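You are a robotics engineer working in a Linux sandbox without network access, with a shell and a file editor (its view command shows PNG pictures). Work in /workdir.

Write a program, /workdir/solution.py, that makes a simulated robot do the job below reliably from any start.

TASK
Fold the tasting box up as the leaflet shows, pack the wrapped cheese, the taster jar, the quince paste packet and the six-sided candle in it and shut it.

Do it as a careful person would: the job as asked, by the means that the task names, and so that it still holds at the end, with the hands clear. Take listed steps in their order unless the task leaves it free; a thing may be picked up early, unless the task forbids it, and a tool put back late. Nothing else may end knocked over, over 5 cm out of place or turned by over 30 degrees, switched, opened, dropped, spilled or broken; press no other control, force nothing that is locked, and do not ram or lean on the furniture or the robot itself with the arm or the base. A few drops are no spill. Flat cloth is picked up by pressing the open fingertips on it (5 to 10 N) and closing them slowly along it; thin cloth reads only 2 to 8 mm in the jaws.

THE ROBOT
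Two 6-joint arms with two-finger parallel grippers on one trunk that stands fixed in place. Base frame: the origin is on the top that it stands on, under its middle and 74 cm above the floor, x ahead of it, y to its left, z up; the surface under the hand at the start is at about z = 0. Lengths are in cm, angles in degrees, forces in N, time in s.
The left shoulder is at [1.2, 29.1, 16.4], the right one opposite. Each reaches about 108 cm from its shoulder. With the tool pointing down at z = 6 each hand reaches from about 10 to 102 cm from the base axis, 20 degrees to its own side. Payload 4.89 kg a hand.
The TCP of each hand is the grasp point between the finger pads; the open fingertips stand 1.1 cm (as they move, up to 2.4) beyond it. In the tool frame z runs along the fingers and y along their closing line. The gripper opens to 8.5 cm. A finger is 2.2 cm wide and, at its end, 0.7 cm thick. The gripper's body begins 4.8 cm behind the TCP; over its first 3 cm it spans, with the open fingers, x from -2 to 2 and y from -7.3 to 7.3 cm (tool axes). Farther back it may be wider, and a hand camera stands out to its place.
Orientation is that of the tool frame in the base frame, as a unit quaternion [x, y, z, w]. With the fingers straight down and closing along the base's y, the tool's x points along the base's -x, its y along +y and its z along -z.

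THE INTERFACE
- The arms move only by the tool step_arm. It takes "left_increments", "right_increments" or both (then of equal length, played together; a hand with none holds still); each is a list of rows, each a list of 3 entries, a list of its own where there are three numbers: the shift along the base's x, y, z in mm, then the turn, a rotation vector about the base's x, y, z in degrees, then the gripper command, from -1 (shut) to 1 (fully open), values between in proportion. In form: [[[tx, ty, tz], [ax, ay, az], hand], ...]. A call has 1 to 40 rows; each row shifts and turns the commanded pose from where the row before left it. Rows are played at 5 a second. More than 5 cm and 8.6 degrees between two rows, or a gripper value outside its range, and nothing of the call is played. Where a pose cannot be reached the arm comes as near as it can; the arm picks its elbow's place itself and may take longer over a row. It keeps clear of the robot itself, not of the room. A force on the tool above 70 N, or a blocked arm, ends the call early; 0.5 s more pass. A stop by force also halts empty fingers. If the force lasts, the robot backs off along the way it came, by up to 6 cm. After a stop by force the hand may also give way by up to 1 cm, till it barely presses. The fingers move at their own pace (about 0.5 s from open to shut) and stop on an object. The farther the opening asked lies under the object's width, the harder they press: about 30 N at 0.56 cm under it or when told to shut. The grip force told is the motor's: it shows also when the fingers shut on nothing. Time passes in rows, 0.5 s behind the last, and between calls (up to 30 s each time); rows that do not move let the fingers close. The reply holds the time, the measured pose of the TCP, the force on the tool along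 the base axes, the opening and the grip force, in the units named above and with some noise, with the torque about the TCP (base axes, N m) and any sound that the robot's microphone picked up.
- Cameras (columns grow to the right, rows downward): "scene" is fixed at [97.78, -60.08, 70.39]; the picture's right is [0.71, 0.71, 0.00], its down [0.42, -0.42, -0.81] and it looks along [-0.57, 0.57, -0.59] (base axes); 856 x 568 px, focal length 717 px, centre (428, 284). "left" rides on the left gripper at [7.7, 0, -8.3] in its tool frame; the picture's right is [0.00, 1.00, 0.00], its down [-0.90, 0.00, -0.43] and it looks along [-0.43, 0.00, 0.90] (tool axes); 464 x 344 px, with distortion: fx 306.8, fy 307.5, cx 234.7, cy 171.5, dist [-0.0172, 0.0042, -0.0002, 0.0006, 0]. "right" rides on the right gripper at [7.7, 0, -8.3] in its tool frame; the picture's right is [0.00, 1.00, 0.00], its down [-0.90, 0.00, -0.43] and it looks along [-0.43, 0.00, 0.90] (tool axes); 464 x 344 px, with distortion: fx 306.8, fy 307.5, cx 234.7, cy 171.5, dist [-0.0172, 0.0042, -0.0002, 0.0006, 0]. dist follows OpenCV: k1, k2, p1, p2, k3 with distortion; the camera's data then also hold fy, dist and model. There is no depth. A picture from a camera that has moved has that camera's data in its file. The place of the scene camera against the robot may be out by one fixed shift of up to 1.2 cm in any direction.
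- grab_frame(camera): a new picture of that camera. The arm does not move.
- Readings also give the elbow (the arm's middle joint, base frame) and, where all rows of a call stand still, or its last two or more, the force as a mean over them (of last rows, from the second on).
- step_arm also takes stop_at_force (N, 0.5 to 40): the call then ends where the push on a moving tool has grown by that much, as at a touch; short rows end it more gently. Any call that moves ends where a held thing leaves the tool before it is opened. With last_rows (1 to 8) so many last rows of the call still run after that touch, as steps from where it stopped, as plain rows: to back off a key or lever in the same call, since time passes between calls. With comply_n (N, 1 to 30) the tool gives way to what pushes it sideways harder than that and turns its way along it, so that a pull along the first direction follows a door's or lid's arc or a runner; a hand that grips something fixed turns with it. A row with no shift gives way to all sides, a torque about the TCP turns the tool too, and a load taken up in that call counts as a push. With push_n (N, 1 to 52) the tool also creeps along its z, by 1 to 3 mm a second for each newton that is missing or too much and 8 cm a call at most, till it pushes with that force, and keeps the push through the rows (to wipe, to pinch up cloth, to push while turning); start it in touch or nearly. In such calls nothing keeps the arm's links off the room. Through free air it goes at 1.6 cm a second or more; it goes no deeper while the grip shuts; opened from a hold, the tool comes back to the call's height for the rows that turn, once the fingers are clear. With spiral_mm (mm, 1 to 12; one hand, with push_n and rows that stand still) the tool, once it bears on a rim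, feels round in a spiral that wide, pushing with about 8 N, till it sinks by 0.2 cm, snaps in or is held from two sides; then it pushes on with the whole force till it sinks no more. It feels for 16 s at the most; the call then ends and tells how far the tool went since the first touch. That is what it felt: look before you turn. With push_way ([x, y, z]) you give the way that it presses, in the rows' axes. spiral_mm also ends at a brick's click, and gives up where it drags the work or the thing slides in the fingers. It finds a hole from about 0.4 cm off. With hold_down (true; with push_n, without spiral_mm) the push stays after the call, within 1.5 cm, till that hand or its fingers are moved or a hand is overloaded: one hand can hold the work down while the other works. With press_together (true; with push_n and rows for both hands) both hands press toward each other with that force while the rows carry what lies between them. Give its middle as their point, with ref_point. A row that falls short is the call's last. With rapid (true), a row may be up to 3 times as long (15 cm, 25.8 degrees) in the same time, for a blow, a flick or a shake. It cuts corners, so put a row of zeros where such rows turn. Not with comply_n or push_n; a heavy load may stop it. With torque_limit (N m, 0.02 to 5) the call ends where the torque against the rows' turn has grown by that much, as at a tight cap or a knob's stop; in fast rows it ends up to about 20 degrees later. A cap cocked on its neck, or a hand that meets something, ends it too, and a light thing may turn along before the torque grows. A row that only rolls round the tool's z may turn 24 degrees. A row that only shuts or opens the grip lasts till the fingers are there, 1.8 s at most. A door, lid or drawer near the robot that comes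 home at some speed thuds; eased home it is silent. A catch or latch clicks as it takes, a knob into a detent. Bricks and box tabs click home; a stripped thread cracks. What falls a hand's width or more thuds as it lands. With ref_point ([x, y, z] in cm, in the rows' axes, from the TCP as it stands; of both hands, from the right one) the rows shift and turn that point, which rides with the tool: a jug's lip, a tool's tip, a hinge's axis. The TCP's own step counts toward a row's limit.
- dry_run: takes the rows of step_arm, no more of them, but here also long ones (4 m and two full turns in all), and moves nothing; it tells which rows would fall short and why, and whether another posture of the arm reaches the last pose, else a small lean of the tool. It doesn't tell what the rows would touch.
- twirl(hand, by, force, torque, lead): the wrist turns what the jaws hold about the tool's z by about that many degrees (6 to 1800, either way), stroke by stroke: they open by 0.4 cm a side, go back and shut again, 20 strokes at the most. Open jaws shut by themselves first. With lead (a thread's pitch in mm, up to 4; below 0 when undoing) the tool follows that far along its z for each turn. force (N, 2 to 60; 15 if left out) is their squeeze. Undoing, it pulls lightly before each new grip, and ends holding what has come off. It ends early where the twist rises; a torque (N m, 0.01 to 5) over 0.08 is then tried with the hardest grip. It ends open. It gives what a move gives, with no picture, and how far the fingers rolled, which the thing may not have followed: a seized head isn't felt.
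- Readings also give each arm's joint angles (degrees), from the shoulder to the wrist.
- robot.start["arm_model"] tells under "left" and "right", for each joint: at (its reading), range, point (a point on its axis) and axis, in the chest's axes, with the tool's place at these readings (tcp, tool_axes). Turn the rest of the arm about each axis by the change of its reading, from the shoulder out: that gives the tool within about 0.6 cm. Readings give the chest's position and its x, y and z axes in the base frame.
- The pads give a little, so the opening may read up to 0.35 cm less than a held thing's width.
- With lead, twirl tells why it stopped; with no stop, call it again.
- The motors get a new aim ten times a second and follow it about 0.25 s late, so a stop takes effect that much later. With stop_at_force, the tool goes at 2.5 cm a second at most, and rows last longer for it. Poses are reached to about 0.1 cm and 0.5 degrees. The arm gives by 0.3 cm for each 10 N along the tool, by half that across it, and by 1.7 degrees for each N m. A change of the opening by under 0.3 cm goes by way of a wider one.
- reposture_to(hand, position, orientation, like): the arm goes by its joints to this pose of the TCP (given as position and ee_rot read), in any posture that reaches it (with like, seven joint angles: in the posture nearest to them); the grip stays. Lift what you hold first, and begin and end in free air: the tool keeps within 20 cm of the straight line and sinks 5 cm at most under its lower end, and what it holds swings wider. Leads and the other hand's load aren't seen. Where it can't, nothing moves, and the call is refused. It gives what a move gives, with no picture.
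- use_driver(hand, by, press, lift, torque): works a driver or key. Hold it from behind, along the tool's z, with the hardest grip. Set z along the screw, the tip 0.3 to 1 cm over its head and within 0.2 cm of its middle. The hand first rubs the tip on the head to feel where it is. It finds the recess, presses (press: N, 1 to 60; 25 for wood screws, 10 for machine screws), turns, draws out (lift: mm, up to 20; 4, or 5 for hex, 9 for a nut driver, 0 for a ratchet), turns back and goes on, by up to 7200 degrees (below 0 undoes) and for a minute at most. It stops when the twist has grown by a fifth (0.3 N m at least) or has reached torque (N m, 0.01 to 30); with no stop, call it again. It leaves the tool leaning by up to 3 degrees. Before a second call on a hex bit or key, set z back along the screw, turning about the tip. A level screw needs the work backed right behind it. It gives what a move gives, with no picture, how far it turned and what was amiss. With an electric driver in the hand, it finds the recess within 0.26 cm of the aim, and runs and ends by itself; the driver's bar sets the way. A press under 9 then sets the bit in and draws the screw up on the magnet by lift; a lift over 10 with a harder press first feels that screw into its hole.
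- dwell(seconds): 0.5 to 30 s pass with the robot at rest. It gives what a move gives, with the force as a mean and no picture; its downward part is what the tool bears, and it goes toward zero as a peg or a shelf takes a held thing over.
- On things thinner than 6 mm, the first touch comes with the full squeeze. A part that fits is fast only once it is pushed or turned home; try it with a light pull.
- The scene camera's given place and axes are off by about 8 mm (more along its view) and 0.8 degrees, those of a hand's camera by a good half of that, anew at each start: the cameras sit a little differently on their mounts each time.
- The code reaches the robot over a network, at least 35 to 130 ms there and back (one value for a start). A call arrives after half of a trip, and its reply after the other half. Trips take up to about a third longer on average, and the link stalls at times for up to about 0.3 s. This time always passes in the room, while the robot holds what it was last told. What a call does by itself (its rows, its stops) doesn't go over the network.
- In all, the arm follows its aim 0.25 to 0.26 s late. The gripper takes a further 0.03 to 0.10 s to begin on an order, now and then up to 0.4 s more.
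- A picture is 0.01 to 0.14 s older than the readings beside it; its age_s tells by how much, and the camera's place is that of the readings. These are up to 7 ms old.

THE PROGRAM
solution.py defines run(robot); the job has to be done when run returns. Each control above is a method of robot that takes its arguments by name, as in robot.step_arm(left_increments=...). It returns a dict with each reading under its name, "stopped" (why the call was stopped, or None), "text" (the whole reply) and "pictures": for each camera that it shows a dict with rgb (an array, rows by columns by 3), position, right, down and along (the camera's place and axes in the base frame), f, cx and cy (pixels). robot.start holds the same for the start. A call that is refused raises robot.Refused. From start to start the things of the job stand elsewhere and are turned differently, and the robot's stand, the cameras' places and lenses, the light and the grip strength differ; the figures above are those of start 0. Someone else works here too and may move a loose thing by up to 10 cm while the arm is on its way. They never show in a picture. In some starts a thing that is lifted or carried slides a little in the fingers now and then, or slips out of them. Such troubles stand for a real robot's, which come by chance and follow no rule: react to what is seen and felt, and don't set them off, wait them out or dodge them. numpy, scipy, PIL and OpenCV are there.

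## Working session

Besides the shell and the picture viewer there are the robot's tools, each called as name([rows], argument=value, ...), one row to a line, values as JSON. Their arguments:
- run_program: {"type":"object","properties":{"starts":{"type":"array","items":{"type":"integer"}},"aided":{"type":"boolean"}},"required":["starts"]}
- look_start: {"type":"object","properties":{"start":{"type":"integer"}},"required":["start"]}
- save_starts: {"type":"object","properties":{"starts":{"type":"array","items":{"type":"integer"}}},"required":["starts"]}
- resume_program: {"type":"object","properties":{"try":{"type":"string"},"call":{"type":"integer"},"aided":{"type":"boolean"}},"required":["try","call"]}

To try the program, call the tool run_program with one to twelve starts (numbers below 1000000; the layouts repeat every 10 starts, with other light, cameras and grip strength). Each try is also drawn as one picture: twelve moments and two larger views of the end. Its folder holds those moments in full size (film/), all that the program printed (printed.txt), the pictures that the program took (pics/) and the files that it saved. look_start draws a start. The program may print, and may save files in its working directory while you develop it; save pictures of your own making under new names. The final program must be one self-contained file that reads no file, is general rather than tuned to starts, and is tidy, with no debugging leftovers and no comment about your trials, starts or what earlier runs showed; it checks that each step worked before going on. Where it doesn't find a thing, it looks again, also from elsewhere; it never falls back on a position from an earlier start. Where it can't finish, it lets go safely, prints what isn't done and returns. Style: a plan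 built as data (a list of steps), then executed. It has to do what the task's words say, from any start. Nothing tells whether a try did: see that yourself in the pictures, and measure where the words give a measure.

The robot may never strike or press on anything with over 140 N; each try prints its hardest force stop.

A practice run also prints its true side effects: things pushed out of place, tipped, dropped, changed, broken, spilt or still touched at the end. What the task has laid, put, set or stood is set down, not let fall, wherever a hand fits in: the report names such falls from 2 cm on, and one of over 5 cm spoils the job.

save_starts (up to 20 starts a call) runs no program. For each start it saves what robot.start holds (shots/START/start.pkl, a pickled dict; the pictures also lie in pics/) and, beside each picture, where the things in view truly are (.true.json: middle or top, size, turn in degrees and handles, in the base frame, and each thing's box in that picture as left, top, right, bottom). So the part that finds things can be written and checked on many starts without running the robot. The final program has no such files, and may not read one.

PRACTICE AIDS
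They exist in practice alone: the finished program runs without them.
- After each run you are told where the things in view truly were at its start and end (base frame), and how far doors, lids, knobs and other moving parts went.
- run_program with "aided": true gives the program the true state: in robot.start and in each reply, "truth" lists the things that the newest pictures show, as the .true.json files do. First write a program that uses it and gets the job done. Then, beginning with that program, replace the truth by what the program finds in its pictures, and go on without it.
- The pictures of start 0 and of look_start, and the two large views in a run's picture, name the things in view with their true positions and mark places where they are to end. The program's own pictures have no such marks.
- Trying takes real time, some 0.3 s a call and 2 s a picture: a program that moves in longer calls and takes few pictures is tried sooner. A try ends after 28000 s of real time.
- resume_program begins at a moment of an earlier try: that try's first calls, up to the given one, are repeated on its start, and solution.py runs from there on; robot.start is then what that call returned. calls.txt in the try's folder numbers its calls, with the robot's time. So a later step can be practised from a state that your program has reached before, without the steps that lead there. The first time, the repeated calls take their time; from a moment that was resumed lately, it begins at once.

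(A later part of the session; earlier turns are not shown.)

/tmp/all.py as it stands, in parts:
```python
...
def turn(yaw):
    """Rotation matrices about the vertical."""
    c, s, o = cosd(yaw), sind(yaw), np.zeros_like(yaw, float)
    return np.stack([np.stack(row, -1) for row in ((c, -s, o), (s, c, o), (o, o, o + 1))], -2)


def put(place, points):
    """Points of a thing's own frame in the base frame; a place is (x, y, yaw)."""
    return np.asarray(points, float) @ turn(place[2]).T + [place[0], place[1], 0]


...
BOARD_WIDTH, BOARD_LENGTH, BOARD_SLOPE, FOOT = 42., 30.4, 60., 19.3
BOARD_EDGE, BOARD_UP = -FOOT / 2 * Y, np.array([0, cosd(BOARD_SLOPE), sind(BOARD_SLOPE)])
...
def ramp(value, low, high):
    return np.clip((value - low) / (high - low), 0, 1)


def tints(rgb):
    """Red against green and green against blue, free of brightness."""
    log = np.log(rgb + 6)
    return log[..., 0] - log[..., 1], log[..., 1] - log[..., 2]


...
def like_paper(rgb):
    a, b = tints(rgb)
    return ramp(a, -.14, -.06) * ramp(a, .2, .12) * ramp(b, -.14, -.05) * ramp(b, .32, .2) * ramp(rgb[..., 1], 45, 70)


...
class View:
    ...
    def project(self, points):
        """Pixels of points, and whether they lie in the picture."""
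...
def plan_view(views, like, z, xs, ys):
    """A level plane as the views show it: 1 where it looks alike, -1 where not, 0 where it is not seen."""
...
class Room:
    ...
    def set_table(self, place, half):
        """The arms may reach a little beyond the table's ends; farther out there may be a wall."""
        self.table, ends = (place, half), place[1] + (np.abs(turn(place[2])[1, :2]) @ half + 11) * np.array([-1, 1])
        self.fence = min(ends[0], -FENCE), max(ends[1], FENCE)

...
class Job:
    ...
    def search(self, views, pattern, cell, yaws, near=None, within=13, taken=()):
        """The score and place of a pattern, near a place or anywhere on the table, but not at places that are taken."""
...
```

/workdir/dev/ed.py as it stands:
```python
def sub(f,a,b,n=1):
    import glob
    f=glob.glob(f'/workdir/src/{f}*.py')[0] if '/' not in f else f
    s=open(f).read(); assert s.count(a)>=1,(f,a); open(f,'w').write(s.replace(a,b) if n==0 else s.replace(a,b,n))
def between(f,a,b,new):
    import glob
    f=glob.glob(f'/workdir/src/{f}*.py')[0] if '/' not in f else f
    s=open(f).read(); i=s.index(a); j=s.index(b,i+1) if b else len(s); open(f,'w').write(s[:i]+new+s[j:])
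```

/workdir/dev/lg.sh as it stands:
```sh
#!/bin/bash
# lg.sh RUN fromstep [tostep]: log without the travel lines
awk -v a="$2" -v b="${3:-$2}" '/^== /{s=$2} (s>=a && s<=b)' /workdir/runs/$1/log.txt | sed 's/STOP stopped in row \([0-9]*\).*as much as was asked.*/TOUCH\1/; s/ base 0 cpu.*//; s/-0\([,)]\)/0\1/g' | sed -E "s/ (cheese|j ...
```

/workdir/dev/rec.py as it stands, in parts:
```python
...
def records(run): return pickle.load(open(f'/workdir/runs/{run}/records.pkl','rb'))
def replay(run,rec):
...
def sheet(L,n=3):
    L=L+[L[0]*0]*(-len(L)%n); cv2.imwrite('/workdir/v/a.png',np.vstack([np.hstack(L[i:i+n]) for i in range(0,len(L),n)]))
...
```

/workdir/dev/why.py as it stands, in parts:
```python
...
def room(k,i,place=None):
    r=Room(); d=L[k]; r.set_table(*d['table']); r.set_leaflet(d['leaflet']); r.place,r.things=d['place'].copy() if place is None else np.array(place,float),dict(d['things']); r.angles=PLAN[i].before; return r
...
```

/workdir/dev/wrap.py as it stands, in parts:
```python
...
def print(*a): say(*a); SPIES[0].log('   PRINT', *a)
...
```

```bash
cd /workdir; cat dev/rec.py dev/ang.py
```

```text
"""Replays recorded looks: rec.py RUN idx... draws the fit (red) and the truth (green) into v/a.png."""
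import sys,pickle,glob,time,os,json
os.environ['OMP_NUM_THREADS']=os.environ['OPENBLAS_NUM_THREADS']='1'
exec(compile(''.join(open(f).read() for f in sorted(glob.glob('/workdir/src/*.py'))),'/tmp/all.py','exec'))
np.set_printoptions(precision=2,suppress=True,linewidth=200)
TN = {'cheese': 'wrapped cheese', 'jar': 'taster jar', 'quince paste': 'quince paste packet', 'candle': 'six-sided candle'}
class R: pass
import functools
@functools.cache
def records(run): return pickle.load(open(f'/workdir/runs/{run}/records.pkl','rb'))
def replay(run,rec):
    files=[f for f in sorted(glob.glob(f'/workdir/runs/{run}/pics/*.png'),key=lambda f:int(os.path.basename(f).split('_')[0])) if not os.path.basename(f).startswith('000_')]
    files=files[-1-max(v[0] for r in records(run) for v in r['views']):]
    r=R(); r.start=pickle.load(open('/workdir/shots/0/start.pkl','rb')); j=Job(r); j.fixes.update(rec['state']['fixes'])
    for k,v in rec['state'].items():
        if k in vars(j.room): setattr(j.room,k,v.copy() if hasattr(v,'copy') else v)
    V=[]
    for i,cam,poses in rec['views']:
        f=files[i]; assert cam in f,(f,cam); p=json.load(open(f[:-3]+'json')); p['rgb']=cv2.imread(f)[...,::-1]
        V.append(View(cam,p,{h:Pose(*v) for h,v in poses.items()},j.fixes))
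    return j,V
def draw(v,models,size=(464,344)):
    I=v.rgb[...,::-1].astype('u1').copy(); c=None
    for place,angles,col in models:
        F=panel_frames(place,angles)
        for n,p in PANELS.items():
            P=np.column_stack([p.outline,np.full(len(p.outline),.15)])@F[n][0].T+F[n][1]; px,ok=v.project(P)
            if ok.any(): cv2.polylines(I,[(px*16).astype('i4')],True,col,1,cv2.LINE_AA,4)
        c=v.project(put(place,[[0,3,0]]))[0][0]
    if I.shape[1]>size[0]:
        x,y=(np.clip(c-np.array(size)/2,0,np.array(I.shape[1::-1])-size)).astype(int) if c is not None else (0,0); I=I[y:y+size[1],x:x+size[0]]
    return I
def sheet(L,n=3):
    L=L+[L[0]*0]*(-len(L)%n); cv2.imwrite('/workdir/v/a.png',np.vstack([np.hstack(L[i:i+n]) for i in range(0,len(L),n)]))
if __name__=='__main__':
    run=sys.argv[1]; recs=records(run); L=[]
    for i in map(int,sys.argv[2:]):
        rec=recs[i]; j,V=replay(run,rec); P,A=rec['true']
        if rec['kind']=='measure': print(i,j.measure(V,rec['unsure']),j.room.place-P,{n:(round(a),round(A.get(n,999))) for n,a in j.room.angles.items()})
        L+=[draw(v,[(P,A,(0,255,0))]*('T' in os.environ)+[(j.room.place,j.room.angles,(0,0,255))]*('N' not in os.environ)) for v in V]
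    sheet(L)
import sys,pickle,glob,re
import numpy as np
exec(open('dev/rec.py').read().split("if __name__")[0])
for run in sys.argv[1:]:
    R={r['i']:r for r in records(run) if r['kind']=='step'}; out=run[4:]
    for i,names in ((1,['right side']),(2,['left side']),(4,['right side','left side','right front ear','left front ear']),(5,['front wall']),(8,['right back ear','left back ear','right side','left side']),(9,['right back ear','left back ear']),(12,['right wing','left wing','flap']),(17,['back wall','lid','flap'])):
        if i in R: out+=f' |{i}: '+' '.join(f"{R[i]['true'][1].get(n,-1):.0f}/{R[i]['state']['angles'].get(n,-1):.0f}" for n in names)
    print(out)
```

```bash
cd /workdir && for d in runs/05[0-4]_start*; do echo "$d: $(awk '/^== /{s=$2} s==5' $d/log.txt | grep -E 'click' | sed -E 's/^([0-9]+) [0-9]+s ([a-z_<]+).*(click.*)/\2:/' | tr '\n' ' ') n=$(awk '/^== /{s=$2} s==5' $d/log.txt | grep -v PRINT| grep -o click | wc -l)"; done; for k in 21 24 25 29; do echo S$k; bash dev/lg.sh 054_start$k 16 17 | grep -E "SEE|PRINT|==" | cut -c1-150; done
```

```text
runs/050_start10: == 5 roll the inner wall over and click its tabs home at call 177 press<work:  n=3
runs/050_start11: == 5 roll the inner wall over and click its tabs home at call 237 touch<work:  n=3
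runs/050_start12: == 5 roll the inner wall over and click its tabs home at call 222 press<work:  n=3
runs/050_start13: == 5 roll the inner wall over and click its tabs home at call 242 press<work:  n=3
runs/050_start14: == 5 roll the inner wall over and click its tabs home at call 176 press<work:  n=3
runs/050_start15: == 5 roll the inner wall over and click its tabs home at call 162 press<work:  n=3
runs/050_start16: == 5 roll the inner wall over and click its tabs home at call 202 press<work:  n=3
runs/050_start17: == 5 roll the inner wall over and click its tabs home at call 203 press<work:  n=3
runs/050_start18: == 5 roll the inner wall over and click its tabs home at call 249 press<work:  n=3
runs/050_start19: == 5 roll the inner wall over and click its tabs home at call 179 touch<work:  n=3
runs/051_start18:  n=0
runs/051_start8:  n=0
runs/052_start0:  n=0
runs/052_start5:  n=0
runs/052_start8:  n=0
runs/053_start0:  n=0
runs/053_start5:  n=0
runs/053_start8:  n=0
runs/054_start20: == 5 roll the inner wall over and click its tabs home at call 181 press<work:  n=3
runs/054_start21: == 5 roll the inner wall over and click its tabs home at call 265 press<work:  n=3
runs/054_start22: == 5 roll the inner wall over and click its tabs home at call 182 travel<bring:    PRINT roll the inner wall over and click its tabs home: the tabs did not click    PRINT roll the inner wall over and click its tabs home: the tabs did not click    PRINT roll the inner wall over and click its tabs home: the tabs did not click    PRINT roll the inner wall over and click its tabs home: the box has moved  n=3
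runs/054_start23: == 5 roll the inner wall over and click its tabs home at call 216 press<work:  n=3
runs/054_start24: == 5 roll the inner wall over and click its tabs home at call 192 press<work:  n=3
runs/054_start25: == 5 roll the inner wall over and click its tabs home at call 164 touch<work:  n=3
runs/054_start26: == 5 roll the inner wall over and click its tabs home at call 178 touch<work:    PRINT roll the inner wall over and click its tabs home: stopped in row 2 (left hand): the force on the tool passed its limit at 70 N (the readings are from after the stop); the commanded pose is now the measured one    PRINT roll the inner wall over and click its tabs home: stopped in row 32 (right hand): the force on the tool passed its limit at 71 N (the readings are from after the stop); the commanded pose is now the measured one    PRINT roll the inner wall over and click its tabs home: the tabs did not click    PRINT roll the inner wall over and click its tabs home: the tabs did not click    PRINT roll the inner wall over and click its tabs home: the tabs did not click  n=3
runs/054_start27: == 5 roll the inner wall over and click its tabs home at call 217 press<work:    PRINT roll the inner wall over and click its tabs home: it did not stay    PRINT roll the inner wall over and click its tabs home: the tabs did not click    PRINT roll the inner wall over and click its tabs home: the tabs did not click    PRINT roll the inner wall over and click its tabs home: the tabs did not click  n=3
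runs/054_start28: == 5 roll the inner wall over and click its tabs home at call 248 press<work:  n=3
runs/054_start29: == 5 roll the inner wall over and click its tabs home at call 180 press<work:  n=3
S21
== 16 fold the lid forward at call 643
   SEE#95 True err (0.07,0.04,0.11) wt:90/83 iw:90/96 rw:97/93
   SEE#96 True err (0.15,0.06,0.34) wt:90/83 iw:90/96
   SEE#97 True err (0.04,0.08,0.17) wt:90/83 iw:90/96
   SEE#98 True err (0.04,0.03,-0.09) wt:90/83 iw:90/96 lid:35/28
   PRINT fold the lid forward: it did not stay
   SEE#99 True err (0.04,0.09,-0.03) wt:90/83 iw:90/96
   SEE#100 True err (0.07,0.01,-0.20) wt:90/83 iw:90/96 base 1 cpu 0.4
== 17 shut the box at call 688
   SEE#102 True err (0.04,0.04,0.23) wt:90/83 iw:90/96 base 1 cpu 0.2
   SEE#103 True err (0.02,0.08,0.46) wt:90/83
   SEE#104 True err (0.01,0.05,0.21) wt:90/83 iw:90/96
   SEE#105 True err (0.03,-0.03,0.12) wt:90/83 iw:90/96 lid:87/94 base 1 cpu 0.3
   PRINT left 0 clock 1381.9
S24
== 16 fold the lid forward at call 511
   SEE#79 True err (0.08,0.03,0.10) 
   SEE#80 True err (0.10,0.11,0.18) 
== 17 shut the box at call 528
   SEE#82 True err (-0.06,0.08,0.18)  base 1 cpu 0.2
   SEE#83 True err (0.05,-0.00,0.12)  base 1 cpu 0.2
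   SEE#84 True err (-0.05,0.02,0.00) 
   SEE#85 True err (-0.02,-0.09,0.05) flap:84/88 lid:103/92
   PRINT shut the box: it did not stay
   SEE#86 True err (0.01,-0.07,0.17) lid:102/92
   SEE#87 True err (-0.00,-0.06,0.06) flap:81/86 lid:101/94 base 1 cpu 0.4
   PRINT shut the box: it did not stay
   SEE#88 True err (0.09,-0.01,0.36) lid:100/94
   PRINT shut the box: the fingers missed the side wall
   SEE#89 True err (0.08,0.01,0.21) lid:100/94
   SEE#90 True err (-0.01,0.03,-0.00) rw:89/93 lid:101/94
   SEE#91 True err (0.03,0.02,0.23) lid:90/94
   PRINT left 0 clock 1199.9
S25
== 16 fold the lid forward at call 479
   SEE#79 True err (-0.05,-0.18,-0.15)  base -0 cpu 0.2
   SEE#80 True err (0.02,-0.10,0.17) 
   SEE#81 True err (0.04,-0.14,0.40) 
   SEE#82 True err (0.07,-0.14,-0.16) 
== 17 shut the box at call 525
   SEE#86 True err (0.02,-0.23,-0.23) 
   SEE#87 True err (0.08,-0.06,0.24)  base 1 cpu 0.2
   SEE#88 True err (0.11,-0.18,0.02) 
   SEE#89 True err (0.09,-0.20,0.02) lid:90/94 base 1 cpu 0.2
   PRINT left 0 clock 1184.1
S29
== 16 fold the lid forward at call 522
   SEE#82 True err (0.07,-0.01,0.06) wt:90/85
   SEE#83 True err (-0.02,0.02,-0.25) wt:90/85
   SEE#84 True err (-0.07,-0.01,-0.00) wt:90/85 base -0 cpu 0.2
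   SEE#85 True err (-0.04,-0.07,0.02) wt:90/85 iw:90/94 flap:51/42 lid:14/28
   PRINT fold the lid forward: it did not stay
   SEE#86 True err (-0.10,0.00,-0.00) wt:90/85 iw:90/94 base -0 cpu 0.2
   SEE#87 True err (-0.03,-0.03,-0.11) wt:90/85 iw:90/94
== 17 shut the box at call 567
   SEE#89 True err (-0.02,-0.06,-0.07) wt:90/85 iw:90/94
   SEE#90 True err (0.00,-0.06,-0.47) wt:90/85 iw:90/94
   SEE#91 True err (-0.04,-0.02,-0.23) wt:90/85 iw:90/94
   SEE#92 True err (-0.02,-0.07,0.04) wt:90/85 iw:90/94 rw:89/94 lid:98/94
   PRINT left 0 clock 1156.7awk: fatal: cannot open file `runs/051_start18/log.txt' for reading: No such file or directory
awk: fatal: cannot open file `runs/051_start18/log.txt' for reading: No such file or directory
awk: fatal: cannot open file `runs/051_start8/log.txt' for reading: No such file or directory
awk: fatal: cannot open file `runs/051_start8/log.txt' for reading: No such file or directory
```

```bash
cd /workdir && cat > /tmp/t.py <<'E'
exec(open('/workdir/dev/rec.py').read().split("if __name__")[0])
import glob
for d in sorted(glob.glob('/workdir/runs/05[2-4]_start*')):
    run=os.path.basename(d)
    try: R_=records(run)
    except Exception as e: print(run,e); continue
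    s=[r for r in R_ if r['kind']=='step'][0]; L=s['T'].get('leaflet',{})
    print(run,'table',s['state']['table'][0],s['state']['table'][1],'leaf',s['state']['leaflet'],L.get('centre'),L.get('yaw'))
E
python3 /tmp/t.py
```

```text
052_start0 [Errno 2] No such file or directory: '/workdir/runs/052_start0/records.pkl'
052_start5 [Errno 2] No such file or directory: '/workdir/runs/052_start5/records.pkl'
052_start8 [Errno 2] No such file or directory: '/workdir/runs/052_start8/records.pkl'Traceback (most recent call last):
  File "/tmp/t.py", line 7, in <module>
    s=[r for r in R_ if r['kind']=='step'][0]; L=s['T'].get('leaflet',{})
      ~~~~~~~~~~~~~~~~~~~~~~~~~~~~~~~~~~~~^^^
IndexError: list index out of range
```

```bash
cd /workdir && cat > /tmp/t.py <<'E'
exec(open('/workdir/dev/rec.py').read().split("if __name__")[0])
import glob
for d in sorted(glob.glob('/workdir/runs/05[04]_start*')):
    run=os.path.basename(d)
    R_=records(run)
    s=[r for r in R_ if r['kind']=='step'][0]; L=s['T'].get('leaflet',{})
    print(run,'table',s['state']['table'][0],s['state']['table'][1],'leaf',s['state']['leaflet'],L.get('centre'),L.get('yaw'))
for run in ('054_start29','054_start22'):
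    print(run,[(i,r['kind'],len(r['views'])) for i,r in enumerate(records(run)[:12])])
E
python3 /tmp/t.py; grep -l click runs/054*/log.txt | wc -l; for d in runs/054*; do awk '/^== /{s=$2} s!=5' $d/log.txt | grep -c click; done | tr '\n' ' '
```

```text
050_start10 table [28.82  0.27 89.47] [65.3  36.97] leaf [17.25  1.62 89.  ] [17.6, 1.6, 13.3] 89.0
050_start11 table [27.25  0.   90.  ] [65.2  36.45] leaf [16.3 -2.7 89. ] [16.5, -2.3, 13.3] 89.0
050_start12 table [11.49 10.19 89.72] [65.43 33.01] leaf [-16.33   5.1   88.  ] [-16.0, 6.1, 13.3] 90.0
050_start13 table [-1.24  9.97 89.69] [65.71 35.29] leaf [-16.38   0.57 329.  ] [-22.0, 11.9, 13.3] 94.0
050_start14 table [ 3.82 13.06 89.58] [68.18 35.35] leaf [-20.03  15.62  86.  ] [-19.4, 16.4, 13.3] 87.0
050_start15 table [27.   10.25 90.  ] [65.45 37.2 ] leaf [18.3 14.3 87. ] [18.3, 14.0, 13.3] 87.0
050_start16 table [ 8.25 14.   90.  ] [64.7  30.95] leaf [-18.2   8.8  95. ] [-17.4, 9.3, 13.3] 95.0
050_start17 table [ 4.   16.25 90.  ] [65.95 35.2 ] leaf [-21.2  13.8  92. ] [-20.4, 13.9, 13.3] 93.0
050_start18 table [27.85 15.13 89.36] [65.42 36.69] leaf [ 40.42   3.8  273.  ] [39.9, 3.7, 13.3] -87.0
050_start19 table [31.   -8.88 88.6 ] [64.71 32.78] leaf [17.66  1.14 89.  ] [17.9, 1.4, 13.3] 89.0
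054_start20 table [27.8   1.72 89.45] [66.32 35.91] leaf [17.75  2.05 90.  ] [17.6, 1.6, 13.3] 89.0
054_start21 table [28.78  2.73 89.49] [67.74 35.42] leaf [16.26 -1.83 88.  ] [16.5, -2.3, 13.3] 89.0
054_start22 table [ 7.29 13.   89.7 ] [67.71 36.76] leaf [-18.82  22.59 141.  ] [-16.0, 6.1, 13.3] 90.0
054_start23 table [-2.25  9.75 90.  ] [64.95 36.45] leaf [-21.7  11.8  93. ] [-22.0, 11.9, 13.3] 94.0
054_start24 table [ 3.75 11.25 90.  ] [65.95 34.95] leaf [-20.2  15.8  87. ] [-19.4, 16.4, 13.3] 87.0
054_start25 table [25.5   9.15  0.64] [37.71 64.67] leaf [18.07 13.56 87.  ] [18.3, 14.0, 13.3] 87.0
054_start26 table [ 5.25 15.5  90.  ] [65.2  33.95] leaf [-17.7   9.3  94. ] [-17.4, 9.3, 13.3] 95.0
054_start27 table [ 0.46 17.45  0.24] [38.49 67.31] leaf [-20.82  13.98  91.  ] [-20.4, 14.0, 13.3] 93.0
054_start28 table [27.25 15.25  0.  ] [36.45 64.95] leaf [ 39.8   3.8 273. ] [39.9, 3.7, 13.3] -87.0
054_start29 table [ 17.27 -14.97  89.42] [70.63 46.36] leaf [17.69  0.93 89.  ] [17.9, 1.4, 13.3] 89.0
054_start29 [(0, 'leaflet', 12), (1, 'thing', 12), (2, 'thing', 12), (3, 'thing', 12), (4, 'thing', 12), (5, 'step', 0), (6, 'measure', 3), (7, 'measure', 3), (8, 'measure', 3), (9, 'step', 0), (10, 'measure', 3), (11, 'measure', 3)]
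054_start22 [(0, 'leaflet', 12), (1, 'thing', 12), (2, 'thing', 12), (3, 'thing', 12), (4, 'thing', 12), (5, 'step', 0), (6, 'measure', 3), (7, 'measure', 3), (8, 'measure', 3), (9, 'step', 0), (10, 'measure', 3), (11, 'measure', 3)]
10
0 0 0 0 0 0 0 0 0 0 
```

```bash
cd /workdir && cat > /tmp/t.py <<'E'
exec(open('/workdir/dev/rec.py').read().split("if __name__")[0])
L=[]
for run in ('054_start29','054_start27','050_start10','050_start14','054_start22','050_start13'):
    rec=records(run)[0]; j,V=replay(run,rec)
    xs, ys = np.arange(-45, 100, .5), np.arange(-100, 100, .5)
    P=plan_view(V, like_table, 0, xs, ys); I=cv2.cvtColor(np.uint8(127+127*P),cv2.COLOR_GRAY2BGR)
    pl,h=j.room.table; C=put(pl,[[a*h[0],b*h[1],0] for a,b in ((1,1),(1,-1),(-1,-1),(-1,1))])
    cv2.polylines(I,[np.int32(np.column_stack([(C[:,1]+100)*2,(C[:,0]+45)*2]))],True,(0,0,255))
    L.append(I)
sheet(L)
E
python3 /tmp/t.py
```

```text
(no output)
```

View /workdir/v/a.png

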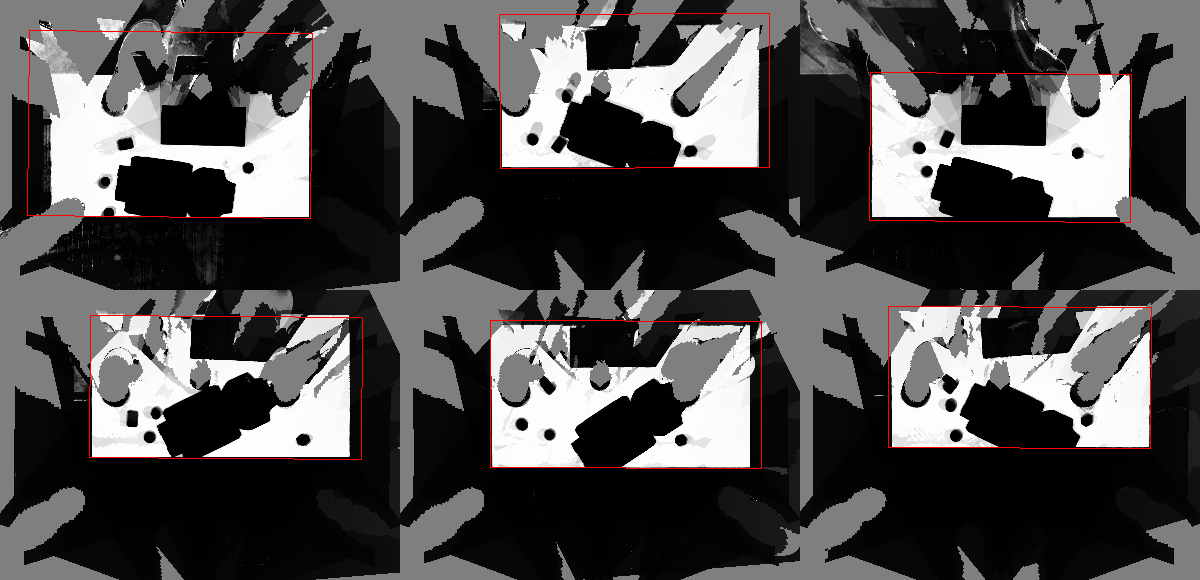

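```bash
cd /workdir && cat > /tmp/e.py <<'E'
exec(open('/workdir/dev/ed.py').read())
between('d_','def find_table(views):',None,'''def best_run(values):
    """The stretch of some values that has the largest sum."""
    sums = np.cumsum(values)
    high = (sums - np.minimum.accumulate(sums)).argmax()
    return slice(sums[:high + 1].argmin() + 1, high + 1)


def find_table(views):
    """The table's top as the rectangle that holds the most of its colour: its place and half sizes."""
    line = np.arange(-220, 221) / 2
    seen, found = plan_view(views, like_table, 0, line, line), []
    for yaw in np.arange(-45, 45, .5):
        chart = cv2.warpAffine(np.maximum(seen, seen / 4), cv2.getRotationMatrix2D((220, 220), -yaw, 1), seen.shape)
        rows = best_run(np.maximum(chart, 0).sum(1) - 20)
        for _ in range(2):
            columns = best_run(chart[rows].sum(0))
            rows = best_run(chart[:, columns].sum(1))
        ends = line[[[run.start, run.stop - 1] for run in (rows, columns)]]
        found.append((chart[rows, columns].sum(), yaw, ends))
    _, yaw, ends = max(found)
    return np.array([*turn(yaw)[:2, :2] @ ends.mean(1), yaw]), np.ptp(ends, axis=1) / 2 + .25
''')
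E
python3 /tmp/e.py; cat > /tmp/t.py <<'E'
exec(open('/workdir/dev/rec.py').read().split("if __name__")[0])
for k in range(10):
  for run in (f'050_start1{k}',f'054_start2{k}'):
    rec=records(run)[0]; j,V=replay(run,rec); t=time.time(); p,h=find_table(V)
    print(run,p,h,'x',p[0]-h[0],p[0]+h[0],'y',p[1]-h[1],p[1]+h[1],round(time.time()-t,1))
run='054_start22'; j,V=replay(run,records(run)[0])
L=[cv2.resize(np.hstack([v.rgb[...,::-1].astype('u1'),cv2.cvtColor(np.uint8(255*like_paper(v.rgb)),cv2.COLOR_GRAY2BGR)]),(700,260)) for v in V if v.project(np.array([[-16,6,13.]]))[1][0]]
sheet(L,2)
E
python3 /tmp/t.py
```

```text
050_start10 [28.    0.25  0.  ] [35.25 64.5 ] x -7.25 63.25 y -64.25 64.75 0.5
054_start20 [31.    0.25  0.  ] [32.25 64.5 ] x -1.25 63.25 y -64.25 64.75 0.5
050_start11 [28.  0.  0.] [35.25 64.25] x -7.25 63.25 y -64.25 64.25 0.5
054_start21 [29.75  0.    0.  ] [33.5  64.25] x -3.75 63.25 y -64.25 64.25 0.5
050_start12 [ 8. 10.  0.] [35.25 64.25] x -27.25 43.25 y -54.25 74.25 0.5
054_start22 [ 7.75 10.    0.  ] [35.5  64.75] x -27.75 43.25 y -54.75 74.75 0.5
050_start13 [-2. 10.  0.] [35.25 64.75] x -37.25 33.25 y -54.75 74.75 0.6
054_start23 [-2.   10.25  0.  ] [35.75 64.5 ] x -37.75 33.75 y -54.25 74.75 0.6
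050_start14 [ 2.75 10.25  0.  ] [35.5 64.5] x -32.75 38.25 y -54.25 74.75 0.6
054_start24 [2.75 9.75 0.  ] [35.5 64.5] x -32.75 38.25 y -54.75 74.25 0.5
050_start15 [27.75 10.25  0.  ] [35.5 64.5] x -7.75 63.25 y -54.25 74.75 0.7
054_start25 [27.75  9.75  0.  ] [35.5 64.5] x -7.75 63.25 y -54.75 74.25 0.9
050_start16 [ 2.75 15.    0.  ] [35.5  64.75] x -32.75 38.25 y -49.75 79.75 0.7
054_start26 [ 2.75 15.25  0.  ] [35.5 64.5] x -32.75 38.25 y -49.25 79.75 0.5
050_start17 [ 2.75 15.25  0.  ] [35.5 64.5] x -32.75 38.25 y -49.25 79.75 0.6
054_start27 [ 2.5 15.   0. ] [35.75 64.25] x -33.25 38.25 y -49.25 79.25 0.7
050_start18 [27.  15.5  0. ] [35.75 64.75] x -8.75 62.75 y -49.25 80.25 0.7
054_start28 [26.75 15.25  0.  ] [35.5 64.5] x -8.75 62.25 y -49.25 79.75 0.5
050_start19 [ 27.75 -10.25   0.  ] [35.5 64.5] x -7.75 63.25 y -74.75 54.25 0.6
054_start29 [ 27.75 -10.5    0.  ] [35.5  64.75] x -7.75 63.25 y -75.25 54.25 0.5
```

View /workdir/v/a.png

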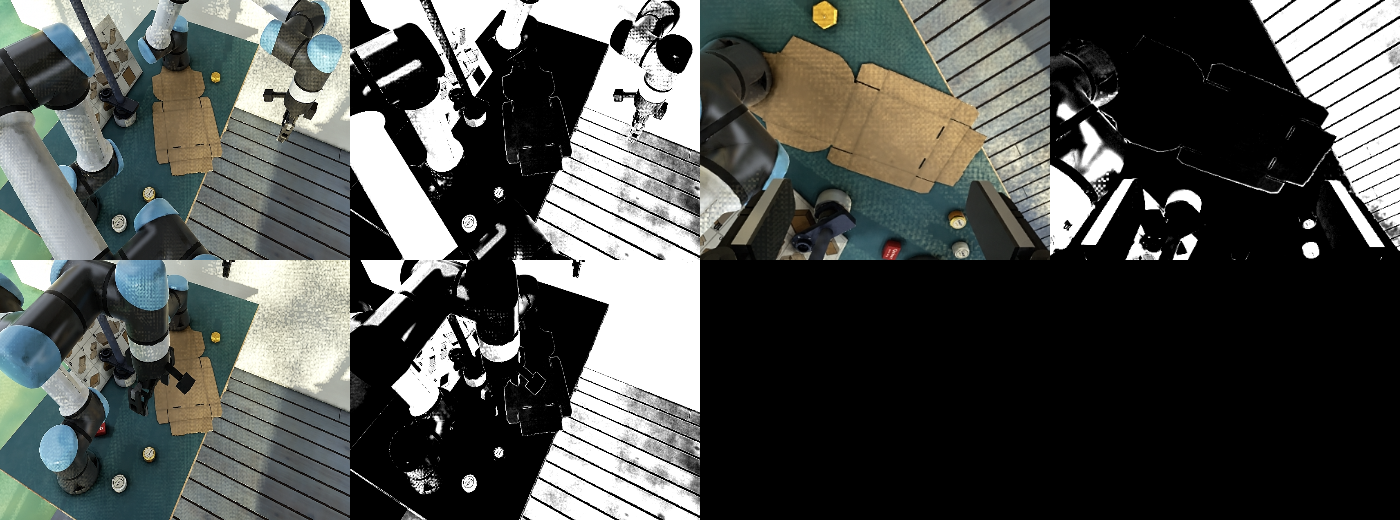

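```bash
cd /workdir && python3 - <<'E'
exec(open('/workdir/dev/ed.py').read())
sub('d_','np.ptp(ends, axis=1) / 2 + .25','np.ptp(ends, axis=1) / 2 + .7')
E
cat > /tmp/t.py <<'E'
exec(open('/workdir/dev/rec.py').read().split("if __name__")[0])
def like_print(rgb):
    a, b = tints(rgb)
    return ramp(a, -.14, -.06) * ramp(b, -.14, -.05) * ramp(rgb[..., 1], 25, 45)
def pat(layers,front=.15,top=-.1):
    half, across = BOARD_WIDTH / 2, np.arange(-20.5, 21)
    pattern = [(like_table, 0, np.array([(x, BOARD_EDGE[1] - y) for x in across for y in (1, 2)]), front)]
    for like,k in layers:
        for up in (1, 8, 15, 22, 28.5):
            _, y, z = BOARD_EDGE + BOARD_UP * up
            pattern += [(like, z, np.array([(x, y) for x in across]), .11*k),
                    (like, z, np.array([(s * (half + x), y) for s in (1, -1) for x in (1, 2, 3)]), -.04*k)]
        _, y, z = BOARD_EDGE + BOARD_UP * (BOARD_LENGTH + 2)
        pattern+=[(like, z, np.array([(x, y) for x in across]), top*k)]
    return pattern
PATS={'old':pat([(like_paper,1)]),'print':pat([(like_print,1)]),'mix':pat([(like_paper,.5),(like_print,.5)]),'mix.3':pat([(like_paper,.5),(like_print,.5)],.3)}
for k in map(int,sys.argv[1:]):
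  for run in (f'050_start1{k}',f'054_start2{k}'):
    rec=records(run)[0]; j,V=replay(run,rec); j.room.set_table(*find_table(V)); T=[r for r in records(run) if r['kind']=='step'][0]['T']['leaflet']; P=np.array([*T['centre'][:2],T['yaw']]); out=run
    for n,p in PATS.items():
        s,a=j.search(V,p,1,np.arange(-12,13,4)+P[2],P,4)
        s2,b=j.search(V,p,1,np.arange(28,333,8)+P[2])
        e=a-P; out+=f' | {n} {s:.2f}/{s2:.2f} e{np.hypot(*e[:2]):.1f}'
    print(out,flush=True)
E
(python3 /tmp/t.py 2 3 4 0 8 > /tmp/o1 &  python3 /tmp/t.py 6 7 5 9 1 > /tmp/o2; wait); cat /tmp/o1 /tmp/o2
```

```text
050_start12 | old 0.53/0.35 e0.0 | print 0.68/0.44 e1.0 | mix 0.60/0.38 e1.0 | mix.3 0.71/0.43 e1.0
054_start22 | old 0.32/0.36 e0.0 | print 0.37/0.43 e0.0 | mix 0.35/0.36 e0.0 | mix.3 0.44/0.46 e0.0
050_start13 | old 0.37/0.30 e0.0 | print 0.54/0.41 e0.0 | mix 0.45/0.34 e0.0 | mix.3 0.58/0.45 e0.0
054_start23 | old 0.51/0.33 e0.0 | print 0.63/0.42 e0.0 | mix 0.57/0.36 e0.0 | mix.3 0.68/0.47 e0.0
050_start14 | old 0.36/0.30 e1.0 | print 0.46/0.37 e1.0 | mix 0.41/0.33 e1.0 | mix.3 0.50/0.44 e1.4
054_start24 | old 0.38/0.31 e1.0 | print 0.45/0.37 e1.0 | mix 0.42/0.32 e1.0 | mix.3 0.51/0.42 e2.0
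050_start10 | old 0.64/0.38 e1.0 | print 0.85/0.49 e0.0 | mix 0.74/0.42 e0.0 | mix.3 0.89/0.44 e0.0
054_start20 | old 0.62/0.35 e0.0 | print 0.81/0.51 e0.0 | mix 0.71/0.38 e0.0 | mix.3 0.86/0.47 e0.0
050_start18 | old 0.61/0.33 e0.0 | print 0.83/0.51 e0.0 | mix 0.72/0.36 e0.0 | mix.3 0.87/0.45 e0.0
054_start28 | old 0.60/0.33 e0.0 | print 0.79/0.51 e0.0 | mix 0.70/0.36 e0.0 | mix.3 0.83/0.47 e0.0
050_start16 | old 0.35/0.33 e1.4 | print 0.45/0.40 e0.0 | mix 0.39/0.37 e1.4 | mix.3 0.46/0.47 e3.6
054_start26 | old 0.41/0.30 e0.0 | print 0.55/0.39 e0.0 | mix 0.48/0.33 e0.0 | mix.3 0.60/0.44 e0.0
050_start17 | old 0.48/0.31 e1.4 | print 0.61/0.40 e0.0 | mix 0.54/0.35 e1.0 | mix.3 0.66/0.45 e0.0
054_start27 | old 0.43/0.32 e0.0 | print 0.53/0.39 e0.0 | mix 0.48/0.34 e0.0 | mix.3 0.61/0.47 e0.0
050_start15 | old 0.78/0.38 e0.0 | print 0.85/0.46 e0.0 | mix 0.81/0.42 e0.0 | mix.3 0.95/0.51 e0.0
054_start25 | old 0.78/0.41 e0.0 | print 0.85/0.47 e0.0 | mix 0.82/0.42 e0.0 | mix.3 0.96/0.43 e0.0
050_start19 | old 0.59/0.33 e0.0 | print 0.78/0.48 e0.0 | mix 0.69/0.36 e0.0 | mix.3 0.83/0.40 e0.0
054_start29 | old 0.67/0.36 e0.0 | print 0.79/0.53 e0.0 | mix 0.73/0.37 e0.0 | mix.3 0.88/0.44 e0.0
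050_start11 | old 0.55/0.34 e0.0 | print 0.78/0.49 e0.0 | mix 0.67/0.37 e0.0 | mix.3 0.81/0.43 e0.0
054_start21 | old 0.59/0.34 e0.0 | print 0.78/0.53 e0.0 | mix 0.69/0.36 e0.0 | mix.3 0.83/0.44 e0.0
```

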